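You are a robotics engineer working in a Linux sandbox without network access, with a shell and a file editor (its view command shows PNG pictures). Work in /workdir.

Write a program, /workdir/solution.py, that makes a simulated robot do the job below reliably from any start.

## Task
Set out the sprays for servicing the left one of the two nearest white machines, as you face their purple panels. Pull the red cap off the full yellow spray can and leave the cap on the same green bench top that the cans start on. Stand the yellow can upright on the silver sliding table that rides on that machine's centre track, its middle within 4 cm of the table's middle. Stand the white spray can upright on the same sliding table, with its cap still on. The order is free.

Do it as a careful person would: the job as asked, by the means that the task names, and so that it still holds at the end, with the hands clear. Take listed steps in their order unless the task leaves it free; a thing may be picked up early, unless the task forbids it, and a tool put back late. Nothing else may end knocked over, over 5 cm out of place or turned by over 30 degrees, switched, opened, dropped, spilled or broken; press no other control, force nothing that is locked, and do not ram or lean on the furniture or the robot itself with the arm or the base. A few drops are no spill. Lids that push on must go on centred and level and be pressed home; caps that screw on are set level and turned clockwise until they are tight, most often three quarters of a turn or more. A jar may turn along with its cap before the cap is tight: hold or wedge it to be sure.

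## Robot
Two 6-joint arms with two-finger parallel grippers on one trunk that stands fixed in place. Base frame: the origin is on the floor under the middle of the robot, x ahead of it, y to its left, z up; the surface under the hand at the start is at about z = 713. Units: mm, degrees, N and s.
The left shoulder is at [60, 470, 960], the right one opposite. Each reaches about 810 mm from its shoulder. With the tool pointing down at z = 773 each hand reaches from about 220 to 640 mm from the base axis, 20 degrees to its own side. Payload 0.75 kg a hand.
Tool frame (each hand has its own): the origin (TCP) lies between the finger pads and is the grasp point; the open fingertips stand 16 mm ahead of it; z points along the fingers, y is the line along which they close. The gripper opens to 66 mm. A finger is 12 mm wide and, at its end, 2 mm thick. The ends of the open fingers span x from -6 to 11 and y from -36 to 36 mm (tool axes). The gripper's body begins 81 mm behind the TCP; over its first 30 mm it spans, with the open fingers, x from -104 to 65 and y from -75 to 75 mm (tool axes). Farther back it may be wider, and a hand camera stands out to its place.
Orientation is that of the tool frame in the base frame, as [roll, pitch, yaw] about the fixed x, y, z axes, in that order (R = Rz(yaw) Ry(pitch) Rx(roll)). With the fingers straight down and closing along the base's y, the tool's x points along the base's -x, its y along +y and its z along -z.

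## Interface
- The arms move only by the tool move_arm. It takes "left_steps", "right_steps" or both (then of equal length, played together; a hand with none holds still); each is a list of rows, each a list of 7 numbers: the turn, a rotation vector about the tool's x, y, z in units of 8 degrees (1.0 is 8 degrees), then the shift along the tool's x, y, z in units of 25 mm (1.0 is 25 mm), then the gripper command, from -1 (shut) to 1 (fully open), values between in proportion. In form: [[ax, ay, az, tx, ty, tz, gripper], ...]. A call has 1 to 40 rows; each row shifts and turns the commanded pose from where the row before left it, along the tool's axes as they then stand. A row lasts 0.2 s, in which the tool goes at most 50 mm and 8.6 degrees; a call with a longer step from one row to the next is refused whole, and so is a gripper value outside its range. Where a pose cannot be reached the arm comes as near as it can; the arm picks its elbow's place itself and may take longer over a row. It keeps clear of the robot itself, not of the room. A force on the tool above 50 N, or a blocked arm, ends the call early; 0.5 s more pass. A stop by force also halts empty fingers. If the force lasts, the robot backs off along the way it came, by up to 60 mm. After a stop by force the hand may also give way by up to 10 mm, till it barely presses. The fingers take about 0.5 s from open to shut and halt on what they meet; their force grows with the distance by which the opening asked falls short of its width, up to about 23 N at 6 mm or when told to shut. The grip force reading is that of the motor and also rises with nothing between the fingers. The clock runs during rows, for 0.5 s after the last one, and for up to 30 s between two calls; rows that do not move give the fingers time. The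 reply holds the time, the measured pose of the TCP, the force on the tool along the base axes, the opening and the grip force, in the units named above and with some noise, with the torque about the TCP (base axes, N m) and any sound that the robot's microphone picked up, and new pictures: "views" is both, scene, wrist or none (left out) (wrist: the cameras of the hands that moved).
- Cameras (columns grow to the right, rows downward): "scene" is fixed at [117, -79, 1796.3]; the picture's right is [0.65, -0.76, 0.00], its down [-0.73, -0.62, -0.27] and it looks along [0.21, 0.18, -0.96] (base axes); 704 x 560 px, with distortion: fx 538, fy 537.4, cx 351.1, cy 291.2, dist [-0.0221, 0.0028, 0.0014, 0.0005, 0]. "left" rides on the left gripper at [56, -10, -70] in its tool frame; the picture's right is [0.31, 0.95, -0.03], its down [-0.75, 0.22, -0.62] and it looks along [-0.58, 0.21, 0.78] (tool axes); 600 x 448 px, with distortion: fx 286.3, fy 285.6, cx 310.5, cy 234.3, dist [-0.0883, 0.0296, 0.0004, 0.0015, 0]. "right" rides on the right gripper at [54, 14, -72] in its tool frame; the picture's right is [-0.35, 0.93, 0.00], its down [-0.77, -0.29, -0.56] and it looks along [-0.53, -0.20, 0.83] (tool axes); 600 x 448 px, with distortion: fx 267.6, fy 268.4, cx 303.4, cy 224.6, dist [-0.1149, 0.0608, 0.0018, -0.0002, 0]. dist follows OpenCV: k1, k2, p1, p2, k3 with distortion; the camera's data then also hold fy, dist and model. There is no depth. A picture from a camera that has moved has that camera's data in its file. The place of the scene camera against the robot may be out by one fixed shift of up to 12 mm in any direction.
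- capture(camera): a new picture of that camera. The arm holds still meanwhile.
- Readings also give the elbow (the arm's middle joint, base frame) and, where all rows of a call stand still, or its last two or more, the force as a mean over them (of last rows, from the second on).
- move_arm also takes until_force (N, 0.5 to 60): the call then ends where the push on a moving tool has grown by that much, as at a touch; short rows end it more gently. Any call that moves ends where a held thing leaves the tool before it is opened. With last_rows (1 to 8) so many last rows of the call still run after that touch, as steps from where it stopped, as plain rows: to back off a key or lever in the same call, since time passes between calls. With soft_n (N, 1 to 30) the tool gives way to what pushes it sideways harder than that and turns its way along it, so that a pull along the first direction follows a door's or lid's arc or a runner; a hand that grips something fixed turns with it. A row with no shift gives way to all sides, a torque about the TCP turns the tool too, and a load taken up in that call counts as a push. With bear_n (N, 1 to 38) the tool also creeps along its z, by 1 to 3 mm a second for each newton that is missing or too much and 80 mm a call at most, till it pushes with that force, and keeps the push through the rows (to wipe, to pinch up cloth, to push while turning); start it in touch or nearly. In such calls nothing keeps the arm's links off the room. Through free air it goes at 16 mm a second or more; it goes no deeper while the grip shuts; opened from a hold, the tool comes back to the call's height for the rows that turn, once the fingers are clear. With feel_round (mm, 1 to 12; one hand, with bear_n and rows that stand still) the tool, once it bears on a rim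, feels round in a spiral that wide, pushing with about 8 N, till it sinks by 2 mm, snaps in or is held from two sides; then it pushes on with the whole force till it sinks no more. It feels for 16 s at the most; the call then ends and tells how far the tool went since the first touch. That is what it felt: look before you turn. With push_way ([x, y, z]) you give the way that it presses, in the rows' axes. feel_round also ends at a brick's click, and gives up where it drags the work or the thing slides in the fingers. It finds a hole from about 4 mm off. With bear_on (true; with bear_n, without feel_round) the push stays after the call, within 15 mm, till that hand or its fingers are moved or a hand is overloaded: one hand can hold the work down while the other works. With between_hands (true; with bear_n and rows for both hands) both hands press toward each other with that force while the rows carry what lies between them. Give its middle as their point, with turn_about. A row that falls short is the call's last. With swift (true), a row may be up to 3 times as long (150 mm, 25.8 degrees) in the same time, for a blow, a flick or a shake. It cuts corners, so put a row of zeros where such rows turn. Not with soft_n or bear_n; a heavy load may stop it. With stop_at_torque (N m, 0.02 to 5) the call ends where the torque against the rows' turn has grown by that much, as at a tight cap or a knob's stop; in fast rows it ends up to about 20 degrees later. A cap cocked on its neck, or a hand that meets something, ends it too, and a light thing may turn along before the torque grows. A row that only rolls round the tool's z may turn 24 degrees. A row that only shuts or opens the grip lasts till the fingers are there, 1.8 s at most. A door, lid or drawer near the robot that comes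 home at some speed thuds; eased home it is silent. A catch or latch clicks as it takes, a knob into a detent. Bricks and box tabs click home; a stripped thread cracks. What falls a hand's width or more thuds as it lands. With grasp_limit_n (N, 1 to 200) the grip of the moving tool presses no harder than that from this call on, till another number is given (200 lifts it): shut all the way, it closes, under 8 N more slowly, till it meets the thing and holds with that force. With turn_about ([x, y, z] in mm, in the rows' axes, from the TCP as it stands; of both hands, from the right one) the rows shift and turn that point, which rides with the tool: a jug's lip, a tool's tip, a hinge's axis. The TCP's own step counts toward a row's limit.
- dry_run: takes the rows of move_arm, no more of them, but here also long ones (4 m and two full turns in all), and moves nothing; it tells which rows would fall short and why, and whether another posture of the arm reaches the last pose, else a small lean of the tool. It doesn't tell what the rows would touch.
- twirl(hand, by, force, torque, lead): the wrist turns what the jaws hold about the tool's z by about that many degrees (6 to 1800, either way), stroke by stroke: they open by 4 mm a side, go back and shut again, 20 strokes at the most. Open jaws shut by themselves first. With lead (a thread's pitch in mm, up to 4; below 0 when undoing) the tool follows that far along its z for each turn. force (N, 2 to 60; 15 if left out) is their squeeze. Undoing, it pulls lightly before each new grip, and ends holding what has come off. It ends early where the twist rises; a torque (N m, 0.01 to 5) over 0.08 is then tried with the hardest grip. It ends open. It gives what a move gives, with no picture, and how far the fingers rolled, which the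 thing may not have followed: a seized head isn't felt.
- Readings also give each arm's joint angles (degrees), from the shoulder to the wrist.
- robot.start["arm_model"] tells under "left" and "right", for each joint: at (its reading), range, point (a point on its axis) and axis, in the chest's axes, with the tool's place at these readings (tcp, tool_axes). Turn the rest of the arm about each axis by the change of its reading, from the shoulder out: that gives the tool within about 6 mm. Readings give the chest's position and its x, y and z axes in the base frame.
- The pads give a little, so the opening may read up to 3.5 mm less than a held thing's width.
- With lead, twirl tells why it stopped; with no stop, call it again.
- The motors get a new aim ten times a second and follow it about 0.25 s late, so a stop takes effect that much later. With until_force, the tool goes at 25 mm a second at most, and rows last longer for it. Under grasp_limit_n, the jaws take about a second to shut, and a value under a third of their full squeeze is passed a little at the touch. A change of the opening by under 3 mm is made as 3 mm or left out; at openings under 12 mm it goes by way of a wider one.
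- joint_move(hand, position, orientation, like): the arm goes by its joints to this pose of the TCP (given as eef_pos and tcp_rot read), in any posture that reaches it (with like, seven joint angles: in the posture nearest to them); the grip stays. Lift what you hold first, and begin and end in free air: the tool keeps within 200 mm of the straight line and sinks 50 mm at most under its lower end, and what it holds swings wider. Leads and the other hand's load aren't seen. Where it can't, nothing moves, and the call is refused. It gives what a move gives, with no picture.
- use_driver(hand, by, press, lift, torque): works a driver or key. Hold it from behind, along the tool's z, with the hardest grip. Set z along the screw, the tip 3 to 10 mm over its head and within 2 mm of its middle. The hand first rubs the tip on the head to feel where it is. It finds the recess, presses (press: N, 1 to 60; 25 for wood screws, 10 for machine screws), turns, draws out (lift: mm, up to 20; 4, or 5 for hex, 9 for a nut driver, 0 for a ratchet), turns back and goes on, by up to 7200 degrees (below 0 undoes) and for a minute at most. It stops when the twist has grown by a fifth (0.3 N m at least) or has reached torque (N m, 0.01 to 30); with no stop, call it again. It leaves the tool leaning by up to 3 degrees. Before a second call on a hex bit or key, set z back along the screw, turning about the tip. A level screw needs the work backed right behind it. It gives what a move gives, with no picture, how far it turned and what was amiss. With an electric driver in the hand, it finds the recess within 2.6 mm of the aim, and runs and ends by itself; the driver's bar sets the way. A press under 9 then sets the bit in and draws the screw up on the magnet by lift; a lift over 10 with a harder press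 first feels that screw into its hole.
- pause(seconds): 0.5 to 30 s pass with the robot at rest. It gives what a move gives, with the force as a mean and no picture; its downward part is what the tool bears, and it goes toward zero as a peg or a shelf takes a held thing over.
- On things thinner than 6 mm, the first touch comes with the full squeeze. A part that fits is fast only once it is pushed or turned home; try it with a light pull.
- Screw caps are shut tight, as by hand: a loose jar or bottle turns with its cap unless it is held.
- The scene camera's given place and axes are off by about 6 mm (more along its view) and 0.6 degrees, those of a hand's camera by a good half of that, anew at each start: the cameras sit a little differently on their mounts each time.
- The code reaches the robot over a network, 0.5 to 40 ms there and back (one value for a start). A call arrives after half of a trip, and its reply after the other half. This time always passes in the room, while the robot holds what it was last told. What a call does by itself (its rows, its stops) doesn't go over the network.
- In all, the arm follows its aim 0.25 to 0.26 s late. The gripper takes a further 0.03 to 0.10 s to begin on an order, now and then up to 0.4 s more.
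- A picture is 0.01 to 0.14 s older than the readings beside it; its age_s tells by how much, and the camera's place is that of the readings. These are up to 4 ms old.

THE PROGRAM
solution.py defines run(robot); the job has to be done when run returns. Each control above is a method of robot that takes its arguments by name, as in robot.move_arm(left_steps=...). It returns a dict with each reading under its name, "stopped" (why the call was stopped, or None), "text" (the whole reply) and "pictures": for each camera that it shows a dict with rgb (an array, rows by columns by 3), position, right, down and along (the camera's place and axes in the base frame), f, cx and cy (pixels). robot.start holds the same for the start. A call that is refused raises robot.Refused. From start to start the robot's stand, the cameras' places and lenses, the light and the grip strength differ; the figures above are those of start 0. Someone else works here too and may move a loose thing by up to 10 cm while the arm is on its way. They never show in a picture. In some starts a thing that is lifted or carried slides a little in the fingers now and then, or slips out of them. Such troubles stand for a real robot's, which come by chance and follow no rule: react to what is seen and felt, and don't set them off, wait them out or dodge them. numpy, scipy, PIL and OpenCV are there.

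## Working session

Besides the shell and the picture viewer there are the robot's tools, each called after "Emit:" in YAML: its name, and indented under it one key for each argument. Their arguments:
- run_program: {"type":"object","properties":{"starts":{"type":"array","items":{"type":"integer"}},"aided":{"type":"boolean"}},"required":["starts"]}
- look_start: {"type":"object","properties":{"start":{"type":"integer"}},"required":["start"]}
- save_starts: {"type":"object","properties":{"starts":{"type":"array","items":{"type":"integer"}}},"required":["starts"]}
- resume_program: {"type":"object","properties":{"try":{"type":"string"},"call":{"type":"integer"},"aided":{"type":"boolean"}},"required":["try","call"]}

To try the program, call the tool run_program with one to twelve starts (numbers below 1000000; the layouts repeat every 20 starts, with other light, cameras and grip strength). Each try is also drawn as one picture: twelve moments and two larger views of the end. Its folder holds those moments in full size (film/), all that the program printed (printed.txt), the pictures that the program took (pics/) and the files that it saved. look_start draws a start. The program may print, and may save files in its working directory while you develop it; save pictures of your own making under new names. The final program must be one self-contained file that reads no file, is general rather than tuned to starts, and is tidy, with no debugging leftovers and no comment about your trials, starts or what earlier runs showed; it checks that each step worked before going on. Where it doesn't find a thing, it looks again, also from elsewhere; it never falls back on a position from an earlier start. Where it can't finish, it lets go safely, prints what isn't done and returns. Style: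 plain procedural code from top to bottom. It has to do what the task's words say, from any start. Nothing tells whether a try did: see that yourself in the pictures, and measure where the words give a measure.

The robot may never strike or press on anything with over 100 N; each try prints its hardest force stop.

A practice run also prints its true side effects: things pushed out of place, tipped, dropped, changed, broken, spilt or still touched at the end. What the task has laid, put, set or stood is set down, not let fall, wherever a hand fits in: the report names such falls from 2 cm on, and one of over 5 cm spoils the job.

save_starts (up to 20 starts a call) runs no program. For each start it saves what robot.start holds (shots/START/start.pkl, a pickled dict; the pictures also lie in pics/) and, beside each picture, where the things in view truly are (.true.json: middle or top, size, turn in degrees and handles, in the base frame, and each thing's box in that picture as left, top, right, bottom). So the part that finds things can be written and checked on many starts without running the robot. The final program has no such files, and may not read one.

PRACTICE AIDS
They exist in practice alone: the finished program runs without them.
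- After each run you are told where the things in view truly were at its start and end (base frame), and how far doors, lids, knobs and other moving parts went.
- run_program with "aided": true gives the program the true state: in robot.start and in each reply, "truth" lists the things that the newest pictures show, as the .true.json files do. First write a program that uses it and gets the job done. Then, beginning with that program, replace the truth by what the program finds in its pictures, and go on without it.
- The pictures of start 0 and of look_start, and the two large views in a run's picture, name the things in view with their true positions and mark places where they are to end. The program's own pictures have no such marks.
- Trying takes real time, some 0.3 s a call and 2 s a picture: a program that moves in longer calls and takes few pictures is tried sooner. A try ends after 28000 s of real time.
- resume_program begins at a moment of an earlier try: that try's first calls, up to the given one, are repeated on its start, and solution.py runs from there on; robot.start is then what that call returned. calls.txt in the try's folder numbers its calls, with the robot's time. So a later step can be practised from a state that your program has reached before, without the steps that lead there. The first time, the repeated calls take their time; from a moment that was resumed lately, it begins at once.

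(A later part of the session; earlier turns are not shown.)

View /workdir/v/end029.png

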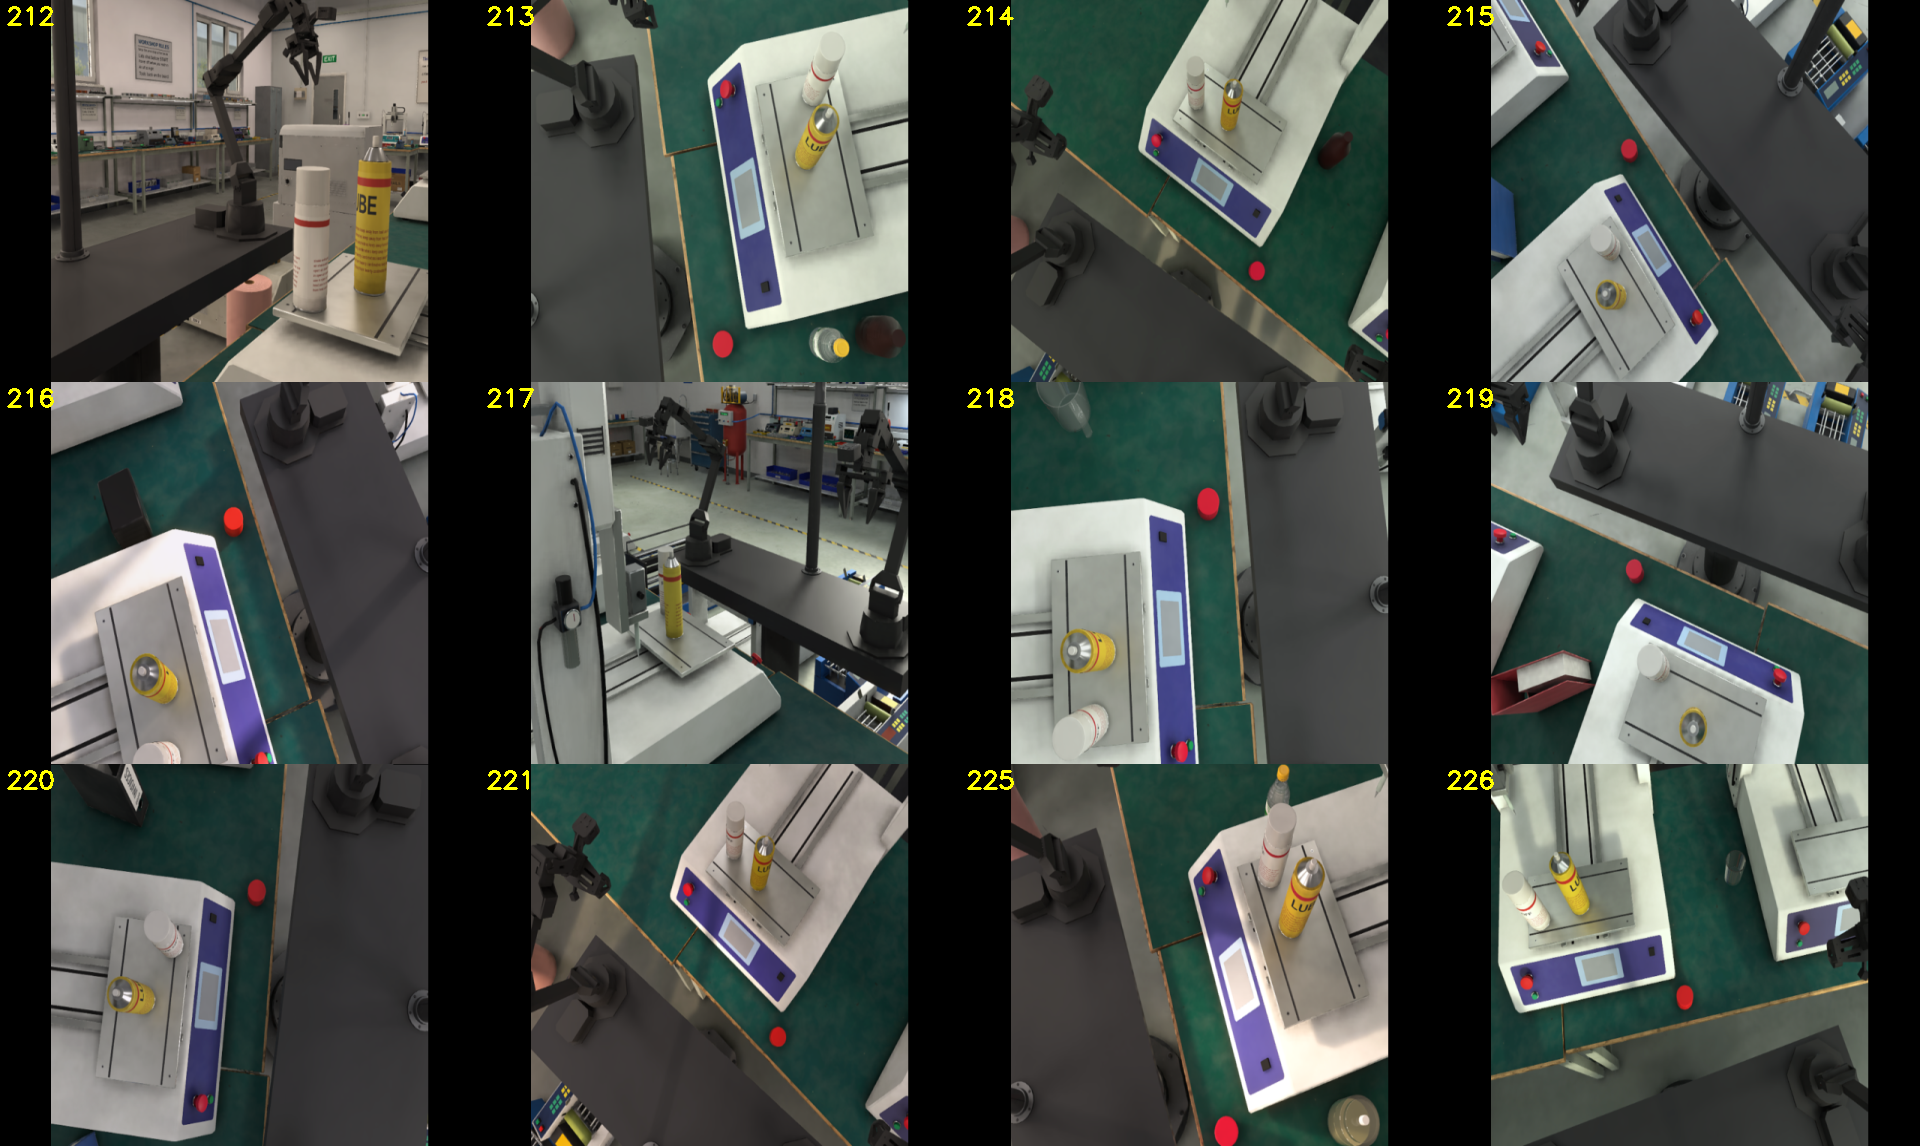

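```bash
cd /workdir && md5sum solution.py && wc solution.py && ls runs | tail -15 && ls runs/029_start212 runs/029_start212/pics | tail -30 && cat runs/029_start212/printed.txt | tail -20
```

```text
f30ad91610b794ab6b4db76ee70a3acf  solution.py
 1434  8723 69024 solution.py
028_start109
028_start110
028_start111
029_start212
029_start213
029_start214
029_start215
029_start216
029_start217
029_start218
029_start219
029_start220
029_start221
029_start225
029_start226
042_left.json
042_left.png
067_right.json
067_right.png
071_right.json
071_right.png
111_left.json
111_left.png
116_left.json
116_left.png
119_left.json
119_left.png
140_right.json
140_right.png
143_right.json
143_right.png
145_right.json
145_right.png
191_right.json
191_right.png
194_right.json
194_right.png
198_right.json
198_right.png
232_left.json
232_left.png
236_left.json
236_left.png
239_right.json
239_right.png
Done: both cans stand on the table, the cap on the bench.
```

```bash
cd /workdir && cat solution.py | head -500
```

```text
"""Set out the two spray cans on the sliding table of the left machine.

All places are given in the machine's frame, in mm: the origin is on the bench under the
middle of the table, x runs along the track away from the panel, y to the left and z up.
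Each arm calibrates itself against the machine's edges with its own camera. The fingers
are wider apart at their roots than at their tips, so they are lowered over a can from above.
"""
from types import SimpleNamespace

import cv2
import numpy as np
from scipy.ndimage import gaussian_filter1d
from scipy.spatial.transform import Rotation

# The robot. Joints: waist, shoulder, elbow, forearm roll, wrist bend, wrist roll.
HANDS = ("left", "right")
UPPER_ARM, FOREARM, HAND_LENGTH, ELBOW_SET = 305.9, 300.0, 200.0, 11.25
JOINT_LOW = np.array([-175, -104, ELBOW_SET + 8, -175, 6, -175])
JOINT_HIGH = np.array([175, 70, 178, 175, 126, 175])
JOINT_FRICTION = np.array([0.12, 0.25, 0.1, 0.4, 0.2, 0.25])
PARKED = np.array([0, -28, 85, 0, 105, 0])
SEARCH_POSTURES = ((-30, -25, 65, 30, 110, 95), (-20, -42, 75, 10, 115, 85), (-50, -42, 88, 20, 115, 55),
                   (-30, -25, 50, 40, 110, 120), (-45, -42, 40, 40, 105, 165), (-45, -42, 100, 30, 95, 85))
VIEWING_RANGE = np.array([[0, -45, 45, -30, 20, -165], [85, 40, 160, 140, 115, 60]])
LIFTING_LEVER = 365
STAND_FRONT, STAND_TOP = 178, 835
FINGER_MIDDLE, GAP_AT_TCP, GAP_SLOPE, PALM_DEPTH = 3.5, 67.7, 0.21, 86
HAND_POINTS = np.array([[x, side * y, z] for side in (-1, 0, 1) for xs, y, z in [
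    ((-2, 9), 36, 16), ((-15, 22), 72, -55), ((-25, 30), 75, -78), ((-25, 30), 75, -105),
    ((45, 70), 30, -62), ((70,), 30, -88), ((-65, -108), 24, -95), ((-112,), 24, -130),
    ((-28, 28), 38, -150), ((-28, 28), 38, -190), ((-25, 25), 35, -225)] for x in xs], float)

# The machine's shape; its scale is measured.
PANEL_FOOT = np.array([-207.3, 0, 57.7])
PANEL_UP = np.array([0.6198, 0, 0.7848])
PANEL_OUT = np.array([-0.7848, 0, 0.6198])
PANEL = (-255.3, 255.3, 0, 127.3)
SCREEN = (-105.4, 45.4, 20.2, 117.4)
TABLE_HALF, TABLE_TOP, TABLE_SLOT = np.array([107, 174]), 203.5, 70.3
BODY_FRONT, BODY_HALF, BODY_TOP, TRACK_SLOT = -224, 285, 168.8, 42.1
STOP_BUTTON = np.array([-174, 205, 141])
GANTRY_FRONT, BENCH_EDGE = 230, -345

# The things: the colour of the outline, the shares of the height at which the cap begins and
# the red stripe lies, and a first guess at the radius and height, which are measured.
KINDS = {
    "white can": SimpleNamespace(colour="pale", shoulder=0.765, stripe=0.63, capped=True, size=(30, 190)),
    "yellow can": SimpleNamespace(colour="warm", shoulder=0.815, stripe=0.69, capped=True, size=(30, 240)),
    "open can": SimpleNamespace(colour="warm", shoulder=0.815, stripe=0.69, capped=False),
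    "red cap": SimpleNamespace(colour="red", shoulder=0.0, stripe=0.5, capped=True),
}
CAP_TO_BODY = 0.975
HOVER, CENTRE_TOLERANCE, MOST_SLIDE, MOST_LEAN = 30, 36, 8, 6
FROM_OVER_MACHINE, FROM_OVER_BENCH = -35, -78

# The calibration vector: the machine's scale and its table's slide, the machine's place and
# turn, and for each arm the errors of its base (6), its joints (6) and its camera's mount (6).
ARM_SPREAD = [12, 12, 12, 0.6, 0.6, 0.1, 1.5, 1.5, 1.5, 3, 3, 3, 3, 3, 3, 0.3, 0.3, 0.3]
SPREAD = np.array([0.08, 10, 110, 130, 60, 7] + ARM_SPREAD * 2)
ARM_START = {"left": 6, "right": 24}


class Trouble(Exception):
    """A step did not work."""


# ---------------------------------------------------------------- geometry

def frame(shift=(0, 0, 0), turn=(0, 0, 0)):
    pose = np.eye(4)
    pose[:3, :3] = cv2.Rodrigues(np.radians(np.array(turn, float)))[0]
    pose[:3, 3] = shift
    return pose


def step_between(start, end):
    """The shift and the turn, in the axes of start, that lead to end."""
    step = np.linalg.solve(start, end)
    return np.r_[step[:3, 3], Rotation.from_matrix(step[:3, :3]).as_rotvec(degrees=True)]


def carry_points(pose, points):
    return points @ pose[:3, :3].T + pose[:3, 3]


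def raised(pose, height):
    return frame((0, 0, height)) @ pose


def heading(azimuth):
    angle = np.radians(azimuth)
    return np.stack([np.cos(angle), np.sin(angle)], -1)


def hand_pose(xy, z, azimuth, pitch, depth):
    """The tool pose that has the point (xy, z) between the fingers, depth behind the TCP."""
    return (frame((*xy, z), (0, 0, azimuth)) @ frame(turn=(0, 90 + pitch, 0))
            @ frame((-FINGER_MIDDLE, 0, depth)))


def elbow_frame(q):
    return (frame(turn=(0, 0, q[0])) @ frame(turn=(0, q[1] + ELBOW_SET, 0))
            @ frame((0, 0, UPPER_ARM), (0, q[2] - ELBOW_SET, 0)))


def forward(q):
    """The tool pose, from the shoulder, at these joint angles."""
    return (elbow_frame(q) @ frame((0, 0, FOREARM), (0, 0, q[3])) @ frame(turn=(0, q[4], 0))
            @ frame((0, 0, HAND_LENGTH), (0, 0, q[5])))


def inverse(pose):
    """The joint angles for a tool pose; beyond the arm's reach the elbow comes out straight."""
    wrist = pose[:3, 3] - HAND_LENGTH * pose[:3, 2]
    span = np.linalg.norm(wrist)
    waist = np.degrees(np.arctan2(wrist[1], wrist[0]))
    lean = np.degrees(np.arccos(wrist[2] / span))
    upper, fore = (np.degrees(np.arccos(np.clip((a * a + span * span - b * b) / (2 * a * span), -1, 1)))
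                   for a, b in ((UPPER_ARM, FOREARM), (FOREARM, UPPER_ARM)))
    rest = (frame(turn=(0, 0, waist)) @ frame(turn=(0, lean + fore, 0)))[:3, :3].T @ pose[:3, :3]
    hand = [np.arctan2(rest[1, 2], rest[0, 2]), np.arccos(np.clip(rest[2, 2], -1, 1)),
            np.arctan2(rest[2, 1], -rest[2, 0])]
    return np.r_[waist, lean - upper - ELBOW_SET, upper + fore + ELBOW_SET, np.degrees(hand)]


def robust_fit(residuals, start, prior, spread, noise, rounds=4):
    """Gauss-Newton with a Cauchy loss and a Gaussian prior. Gives the values and their covariance."""
    values = np.array(start, float)
    for _ in range(rounds):
        miss = residuals(values)
        slopes = np.array([(residuals(values + probe) - miss) / probe.sum()
                           for probe in np.diag(1e-4 * spread)]).T
        change = np.zeros(len(values))
        for widen in (4, 2, 1, 1):
            weight = 1 / (noise ** 2 + ((miss + slopes @ change) / widen) ** 2)
            normal = slopes.T @ (slopes * weight[:, None]) + np.diag(spread ** -2.0)
            change = -np.linalg.solve(normal, slopes.T @ (weight * miss) + (values - prior) / spread ** 2)
        values += change
    return values, np.linalg.inv(normal)


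# ---------------------------------------------------------------- the calibrated arms

def robot_frame(calibration):
    """The robot's base frame in the machine's."""
    return np.linalg.inv(frame(calibration[2:5], (0, 0, calibration[5])))


def arm_errors(arm, calibration):
    """The true shoulder frame, the joints' offsets and the camera's true mount."""
    own = calibration[ARM_START[arm.name]:][:18]
    shoulder = robot_frame(calibration) @ frame(arm.shoulder + own[:3], own[3:6])
    return shoulder, own[6:12], arm.mount @ frame(own[12:15], own[15:])


def read_pose(arm, reading):
    pose = frame(np.array(reading[arm.name + "_eef_pos"]) - arm.shoulder)
    pose[:3, :3] = Rotation.from_euler("xyz", reading[arm.name + "_tcp_rot"], degrees=True).as_matrix()
    return pose


def read_joints(arm, reading):
    q = inverse(read_pose(arm, reading))
    if reading[arm.name + "_joint angles"][5] < 0:
        q[3:] = q[3] - 180 * np.sign(q[3]), -q[4], q[5] - 180 * np.sign(q[5])
    return q


def tool_at(arm, q):
    shoulder, offsets, _ = arm.errors
    return shoulder @ forward(q + offsets)


def tool_now(job, arm):
    return tool_at(arm, read_joints(arm, job.reading))


def joints_for(arm, pose):
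    shoulder, offsets, _ = arm.errors
    return inverse(np.linalg.solve(shoulder, pose)) - offsets


def camera_pose(view, calibration):
    shoulder, offsets, mount = arm_errors(view.arm, calibration)
    return shoulder @ forward(view.joints + offsets) @ view.rounding @ mount


def set_calibration(job, calibration, covariance):
    job.calibration, job.covariance, job.scale = calibration, covariance, calibration[0]
    job.table = np.array([calibration[1], 0, TABLE_TOP * job.scale])
    for arm in (job.left, job.right):
        arm.errors = arm_errors(arm, calibration)


# ---------------------------------------------------------------- pictures

def picture_frame(arm, picture):
    pose = frame(np.array(picture["position"]) - arm.shoulder)
    axes = np.array([picture["right"], picture["down"], picture["along"]]).T
    pose[:3, :3] = Rotation.from_matrix(axes).as_matrix()
    return pose


def project(lens, camera, points):
    """Pixels of points seen from one camera pose or from a stack of them."""
    local = (points - camera[..., None, :3, 3]) @ camera[..., :3, :3]
    ahead = np.maximum(local[..., 2], 1)
    x, y = local[..., 0] / ahead, local[..., 1] / ahead
    k1, k2, p1, p2, k3 = lens["dist"]
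    square = x * x + y * y
    r = np.minimum(square, 3)
    bulge = 1 + r * (k1 + r * (k2 + r * k3)) + (square > 3)
    return np.stack([(x * bulge + 2 * p1 * x * y + p2 * (r + 2 * x * x)) * lens["f"] + lens["cx"],
                     (y * bulge + p1 * (r + 2 * y * y) + 2 * p2 * x * y) * lens["fy"] + lens["cy"]], -1)


def sample(image, pixels):
    grid = np.clip(pixels, -9, 9999).astype(np.float32).reshape(-1, pixels.shape[-2], 2)
    return cv2.remap(image, grid, None, cv2.INTER_LINEAR).reshape(pixels.shape[:-1] + image.shape[2:])


def ramp(value, low, high):
    return np.clip((value - low) / (high - low), 0, 1).astype(np.float32)


def unhidden(arm, gap):
    """The part of the hand camera's picture that the fingers leave free."""
    mask = np.ones(arm.lens["rgb"].shape[:2], np.float32)
    for side in (-1, 1):
        corners = np.array([[x, side * (gap / 2 + y), z] for y, z, xs in [
            (-2, 16, (0, 11)), (4, 16, (0, 11)), (4, -58, (-24, 26)), (38, -48, (-24, 26))] for x in xs])
        rim = np.concatenate([np.linspace(a, b, 12) for a in corners for b in corners])
        pixels = np.clip(project(arm.lens, arm.errors[2], rim), -2000, 2000)
        cv2.fillConvexPoly(mask, cv2.convexHull(pixels.astype(np.int32)), 0)
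    return mask


def make_view(arm, picture, reading):
    """A white-balanced picture with maps of the colours that matter."""
    image = picture["rgb"].astype(np.float32)
    smooth = cv2.GaussianBlur(image, (0, 0), 0.8)
    high, low = smooth.max(2), smooth.min(2)
    grey = (low > 0.65 * high) & (high < 245)
    white = np.median(smooth[grey & (high >= np.percentile(high[grey], 80))], 0)
    gains = 1 + (white.mean() / white - 1) * ramp(low, 250, 215)[..., None]
    smooth = smooth * gains + 4
    r, g, b = np.moveaxis(smooth, 2, 0)
    colours = {
        "purple": ramp(b / np.maximum(r, g), 1.1, 1.25) * ramp(r / g, 0.8, 0.95),
        "warm": ramp(r / b, 1.35, 1.7) * ramp(r / g, 0.8, 0.9),
        "red": ramp(r / np.maximum(g, b), 1.25, 1.7),
        "green": ramp(g / r, 1.2, 1.45) * ramp(g / b, 0.7, 0.8),
        "pale": ramp(smooth.min(2) / smooth.max(2), 0.68, 0.8) * ramp(g / white.mean(), 0.3, 0.5),
        "dark": ramp(np.ptp(smooth, axis=2), 20, 12) * ramp(g / white.mean(), 0.55, 0.45),
    }
    colours["not red"] = 1 - colours["red"]
    joints = read_joints(arm, reading)
    rounding = np.linalg.solve(forward(joints), picture_frame(arm, picture)) @ np.linalg.inv(arm.mount)
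    gap = reading[arm.name + "_finger_gap"]
    return SimpleNamespace(arm=arm, image=image * gains, colours=colours, joints=joints,
                           rounding=rounding, gap=gap, free=unhidden(arm, gap))


def find_edges(view, camera, points, tangents, inside, reach):
    """Seek each model edge across its line, within reach pixels.

    inside names the colour on the right of the tangent, or is "slot" for a thin dark line.
    Gives the pixels found, the normals, and which points were found and which are in sight.
    """
    pixels = project(view.arm.lens, camera, points)
    along = project(view.arm.lens, camera, points + 0.2 * tangents) - pixels
    along /= np.linalg.norm(along, axis=1, keepdims=True) + 1e-9
    normals = np.stack([along[:, 1], -along[:, 0]], 1)
    offsets = np.arange(-reach - 4, reach + 4.1, 0.5)
    lines = pixels[:, None] + offsets[:, None] * normals[:, None]
    profile = np.mean([sample(view.image, lines + k * along[:, None]) for k in (-1.5, -0.5, 0.5, 1.5)], 0)
    light = profile[..., :2].mean(2)
    before, after = light[:, :-16], light[:, 16:]
    if inside == "slot":
        strength = 20 * gaussian_filter1d(light, 3, axis=1, order=2)
        gate = light[:, 8:-8] < 0.85 * np.minimum(before, after)
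    else:
        if inside in ("purple", "dark"):
            strength = 6 * gaussian_filter1d(light, 1.6, axis=1, order=1)
        else:
            brightest = profile.max(1, keepdims=True) + 1
            linear = brightest * (profile / brightest) ** 2.2
            strength = 6 * np.linalg.norm(gaussian_filter1d(linear, 1.6, axis=1, order=1), axis=2)
        colour = sample(view.colours[inside], lines)
        gate = colour[:, 2:-14] * (1 - 0.5 * colour[:, 14:-2])
    mask = np.ones_like(view.free) if inside == "dark" else view.free
    free = sample(mask, lines) > 0.99
    free = free[:, :-16] & free[:, 16:]
    left, middle, right = strength[:, 7:-9], strength[:, 8:-8], strength[:, 9:-7]
    score = np.minimum(middle / (np.maximum(before, after) + 40), 0.6) * gate * free
    score *= (middle >= left) & (middle > right)
    offsets = offsets[8:-8]
    best = np.arange(len(points)), (score * (1 - 0.5 * abs(offsets) / reach)).argmax(1)
    peak = 0.25 * (left - right)[best] / np.minimum((left - 2 * middle + right)[best], -1e-6)
    return SimpleNamespace(pixels=pixels + (offsets[best[1]] + peak)[:, None] * normals, normals=normals,
                           found=score[best] > 0.1, in_sight=free[:, len(offsets) // 2])


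def join_edges(parts):
    return SimpleNamespace(**{key: np.concatenate([vars(part)[key] for part in parts]) for key in vars(parts[0])})


def edge_misses(lens, camera, points, edges):
    """How far, in pixels, each model point lies from the edge found for it (0 where none was)."""
    return np.where(edges.found, ((project(lens, camera, points) - edges.pixels) * edges.normals).sum(1), 0)


def line_points(lines, trim):
    """Points and tangents along straight lines given as (start, end, count)."""
    points, tangents = [], []
    for start, end, count in lines:
        way = np.subtract(end, start) / np.linalg.norm(np.subtract(end, start))
        points.append(np.linspace(start + trim * way, end - trim * way, count))
        tangents.append(np.tile(way, (count, 1)))
    return np.vstack(points), np.vstack(tangents)


# ---------------------------------------------------------------- calibration by the machine

def on_panel(y, up, out=0.0):
    return PANEL_FOOT + up * PANEL_UP + out * PANEL_OUT + (0, y, 0)


def machine_model():
    """The borders of the panel and its screen, then the slots of the track and of the table."""
    y0, y1, v0, v1 = PANEL
    panel = [on_panel(y, v) for y, v in ((y0, v0), (y1, v0), (y1, v1), (y0, v1))]
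    y0, y1, v0, v1 = SCREEN
    screen = [on_panel(y, v, 1.4) for y, v in ((y1, v0), (y0, v0), (y0, v1), (y1, v1))]
    lines = [(panel[i], panel[(i + 1) % 4], (26, 10)[i % 2]) for i in range(4)]
    lines += [(screen[i], screen[(i + 1) % 4], 8) for i in range(4)]
    lines += [((150, y, BODY_TOP), (380, y, BODY_TOP), 8) for y in (-TRACK_SLOT, TRACK_SLOT)]
    lines += [((x, -170, TABLE_TOP), (x, 170, TABLE_TOP), 18) for x in (-TABLE_SLOT, TABLE_SLOT)]
    points, tangents = line_points(lines, 10)
    return SimpleNamespace(points=points, tangents=tangents, slot=points[:, 2] > BODY_TOP - 1,
                           sliding=points[:, 2] > TABLE_TOP - 1)


def machine_points(job, calibration):
    return job.machine.points * calibration[0] + np.outer(job.machine.sliding, (calibration[1], 0, 0))


def finger_model(gap):
    """The outline of both fingertips in the tool frame."""
    lines = []
    for side in (-1, 1):
        a, b, c, d, e = (np.array([x, side * (gap / 2 + y), z]) for x, y, z in [
            (-12.8, 3.15, -24), (0.8, -0.55, 14.1), (10.3, -0.55, 14.1), (10.3, 1.85, 14.1), (18.1, 17.9, -24)])
        lines += [(*ends[::side], count) for ends, count in (((a, b), 12), ((b, c), 4), ((d, e), 12))]
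    return line_points(lines, 3)


def camera_doubt(job, view):
    """The expected camera pose, and a square root of the covariance of its shift and turn."""
    camera = camera_pose(view, job.calibration)
    slopes = np.array([step_between(camera, camera_pose(view, job.calibration + probe)) / probe.sum()
                       for probe in np.diag(1e-3 * SPREAD)]).T
    floor = np.diag([1.5, 1.5, 1.5, 0.25, 0.25, 0.25]) ** 2
    return camera, np.linalg.cholesky(slopes @ job.covariance @ slopes.T + floor)


def guess_cameras(job, view, camera, doubt):
    """Camera poses, in units of the doubt, from which the panel would cover the purple pixels."""
    purple = [on_panel(y, v) for y in (-245, -180, -150, -115, 55, 90, 130, 165, 245) for v in (10, 45, 85, 118)]
    other = [on_panel(y, v) for y in np.linspace(-240, 240, 9) for v in (-12, 140)]
    other += [on_panel(y, v) for y in (-268, -92, -30, 32, 268) for v in (35, 70, 105)]
    points = np.array(purple + other) * job.scale
    guesses = 1.2 * job.random.normal(size=(30000 if doubt[0, 0] > 50 else 5000, 6))
    for blur, jitter in ((8, 0.3), (6, 0.2), (4, 0.1), (3, 0.05), (2, 0.025), (2, 0)):
        steps = guesses @ doubt.T
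        cameras = np.tile(np.eye(4), (len(steps), 1, 1))
        cameras[:, :3, 3] = steps[:, :3]
        cameras[:, :3, :3] = Rotation.from_rotvec(steps[:, 3:], degrees=True).as_matrix()
        pixels = project(view.arm.lens, camera @ cameras, points)
        seen = sample(cv2.GaussianBlur(view.colours["purple"], (0, 0), blur), pixels)
        seen[:, :len(purple)] -= 0.3
        seen[:, len(purple):] *= -1
        score = (seen * sample(view.free, pixels)).sum(1) - 0.1 * (guesses ** 2).sum(1)
        best = guesses[np.argsort(-score)[:100]]
        guesses = np.vstack([best, np.repeat(best, 30, 0) + jitter * job.random.normal(size=(3000, 6))])
    return best[[0, 5, 20, 60]]


def match_machine(job, view):
    """The machine's edges in this view, or None where they can't be told for sure."""
    camera, doubt = camera_doubt(job, view)
    model, points, lens = job.machine, machine_points(job, job.calibration), view.arm.lens
    spread = np.linalg.norm(doubt, axis=1)
    guesses = [np.zeros(6)]
    if spread[:3].max() > 4 or spread[3:].max() > 0.6:
        guesses += list(guess_cameras(job, view, camera, doubt))

    def posed(guess):
        return camera @ frame(*np.split(doubt @ guess, 2))

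    best = None
    for guess in guesses:
        for reach in (12, 7, 4, 3):
            edges = join_edges([find_edges(view, posed(guess), points[part], model.tangents[part], inside, reach)
                                for part, inside in ((~model.slot, "purple"), (model.slot, "slot"))])
            guess, _ = robust_fit(lambda g: edge_misses(lens, posed(g), points, edges),
                                  guess, 0, np.ones(6), reach / 7, 2)
        edges.found &= abs(edge_misses(lens, posed(guess), points, edges)) < 0.8
        crossing = edges.found & (abs(model.tangents[:, 1]) < 0.5)
        enough = max(30 if len(guesses) == 1 else 60, 0.6 * (edges.in_sight & ~model.slot).sum())
        if edges.found.sum() >= enough and crossing.sum() >= 10 and np.linalg.norm(guess) < 7:
            if best is None or edges.found.sum() > best.found.sum():
                best = edges
    return best


def match_fingers(view):
    """The fingertips' outline in this view, or None."""
    points, tangents = finger_model(view.gap)
    arm, shift = view.arm, step_between(view.arm.mount, view.arm.errors[2])[:3]
    for reach in (20, 10, 5, 3):
        edges = find_edges(view, arm.mount @ frame(shift), points, tangents, "dark", reach)
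        shift, _ = robust_fit(lambda s: edge_misses(arm.lens, arm.mount @ frame(s), points, edges),
                              shift, 0, np.full(3, 3.0), reach / 7, 2)
    edges.found &= abs(edge_misses(arm.lens, arm.mount @ frame(shift), points, edges)) < 1
    per_finger = edges.found.reshape(2, -1).sum(1)
    return (arm, points, edges) if per_finger.min() >= 8 and per_finger.sum() >= 32 else None


def recalibrate(job):
    def misses(calibration):
        points = machine_points(job, calibration)
        parts = [edge_misses(view.arm.lens, camera_pose(view, calibration), points, edges)
                 for view, edges in job.machine_sightings]
        parts += [2 * edge_misses(arm.lens, arm_errors(arm, calibration)[2], tips, edges)
                  for arm, tips, edges in job.finger_sightings]
        return np.concatenate(parts)

    calibration = job.calibration
    for _ in range(6):
        worst = np.percentile(abs(misses(calibration)), 99)
        calibration, covariance = robust_fit(misses, calibration, job.prior, SPREAD, max(0.7, worst / 4), 1)
        if worst < 2.8:
            break
    set_calibration(job, calibration, covariance)


def look(job, arm):
    """Take a picture with this hand and refine the calibration by what it shows."""
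    view = make_view(arm, job.robot.capture(camera=arm.name)["pictures"][arm.name], job.reading)
    fingers = match_fingers(view) if sum(seen[0] is arm for seen in job.finger_sightings) < 5 else None
    if fingers:
        job.finger_sightings.append(fingers)
    edges = match_machine(job, view)
    view.matched = edges is not None
    job.views = job.views[-10:] + [view]
    if view.matched:
        job.machine_sightings.append((SimpleNamespace(arm=arm, joints=view.joints, rounding=view.rounding), edges))
        recalibrate(job)
    return view


# ---------------------------------------------------------------- finding the cans

def outline(kind, shape, eye):
    """The outline of an upright can seen from eye (z over its foot): points of the unit cylinder, and tangents."""
    towards = eye[:2] - shape[:2]
    facing = np.degrees(np.arctan2(towards[1], towards[0]))
    half = np.degrees(np.arccos(min(1, shape[2] / np.linalg.norm(towards))))
    heights = np.linspace(0.04, 0.97 if kind.capped else kind.shoulder - 0.03, 36)
    widths = np.where((heights > kind.shoulder) & (kind.shoulder > 0), CAP_TO_BODY, 1)
    points, tangents = [], []
    for side in (-1, 1):
        points.append(np.c_[widths[:, None] * heading(facing + side * half), heights])
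        tangents.append(np.tile((0, 0, -side), (len(heights), 1)))
    near, far = facing + np.linspace(-0.8, 0.8, 10) * half, facing + 180 + np.linspace(-0.9, 0.9, 24) * (180 - half)
    rims = [(near, 1, 0.015, -1)]
    if kind.capped:
        rims.append((far, widths[-1], 1, -1) if eye[2] > shape[3] else (near, widths[-1], 1, 1))
    for angles, width, height, way in rims:
        points.append(np.c_[width * heading(angles), np.full(len(angles), height)])
        tangents.append(np.c_[way * heading(angles + 90), np.zeros(len(angles))])
    return np.vstack(points), np.vstack(tangents)


def on_can(unit, shape, foot):
    """Points of the unit cylinder on one can or many, each given as (x, y, radius, height)."""
    shape = shape[..., None, :]
    return np.concatenate([shape[..., :2] + unit[..., :2] * shape[..., 2:3], foot + unit[..., 2:] * shape[..., 3:]], -1)


def colour_score(job, view, kind, shapes, foot):
    """How well each of these cans would explain the colours in the view."""
    camera = camera_pose(view, job.calibration)
    towards = camera[:2, 3] - shapes[:, :2]
    facing = np.degrees(np.arctan2(towards[:, 1], towards[:, 0]))[:, None]
    top = 1 if kind.capped else kind.shoulder
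    levels = np.linspace(0.08, top - 0.05, 6)

    def share(colour, spots):
```

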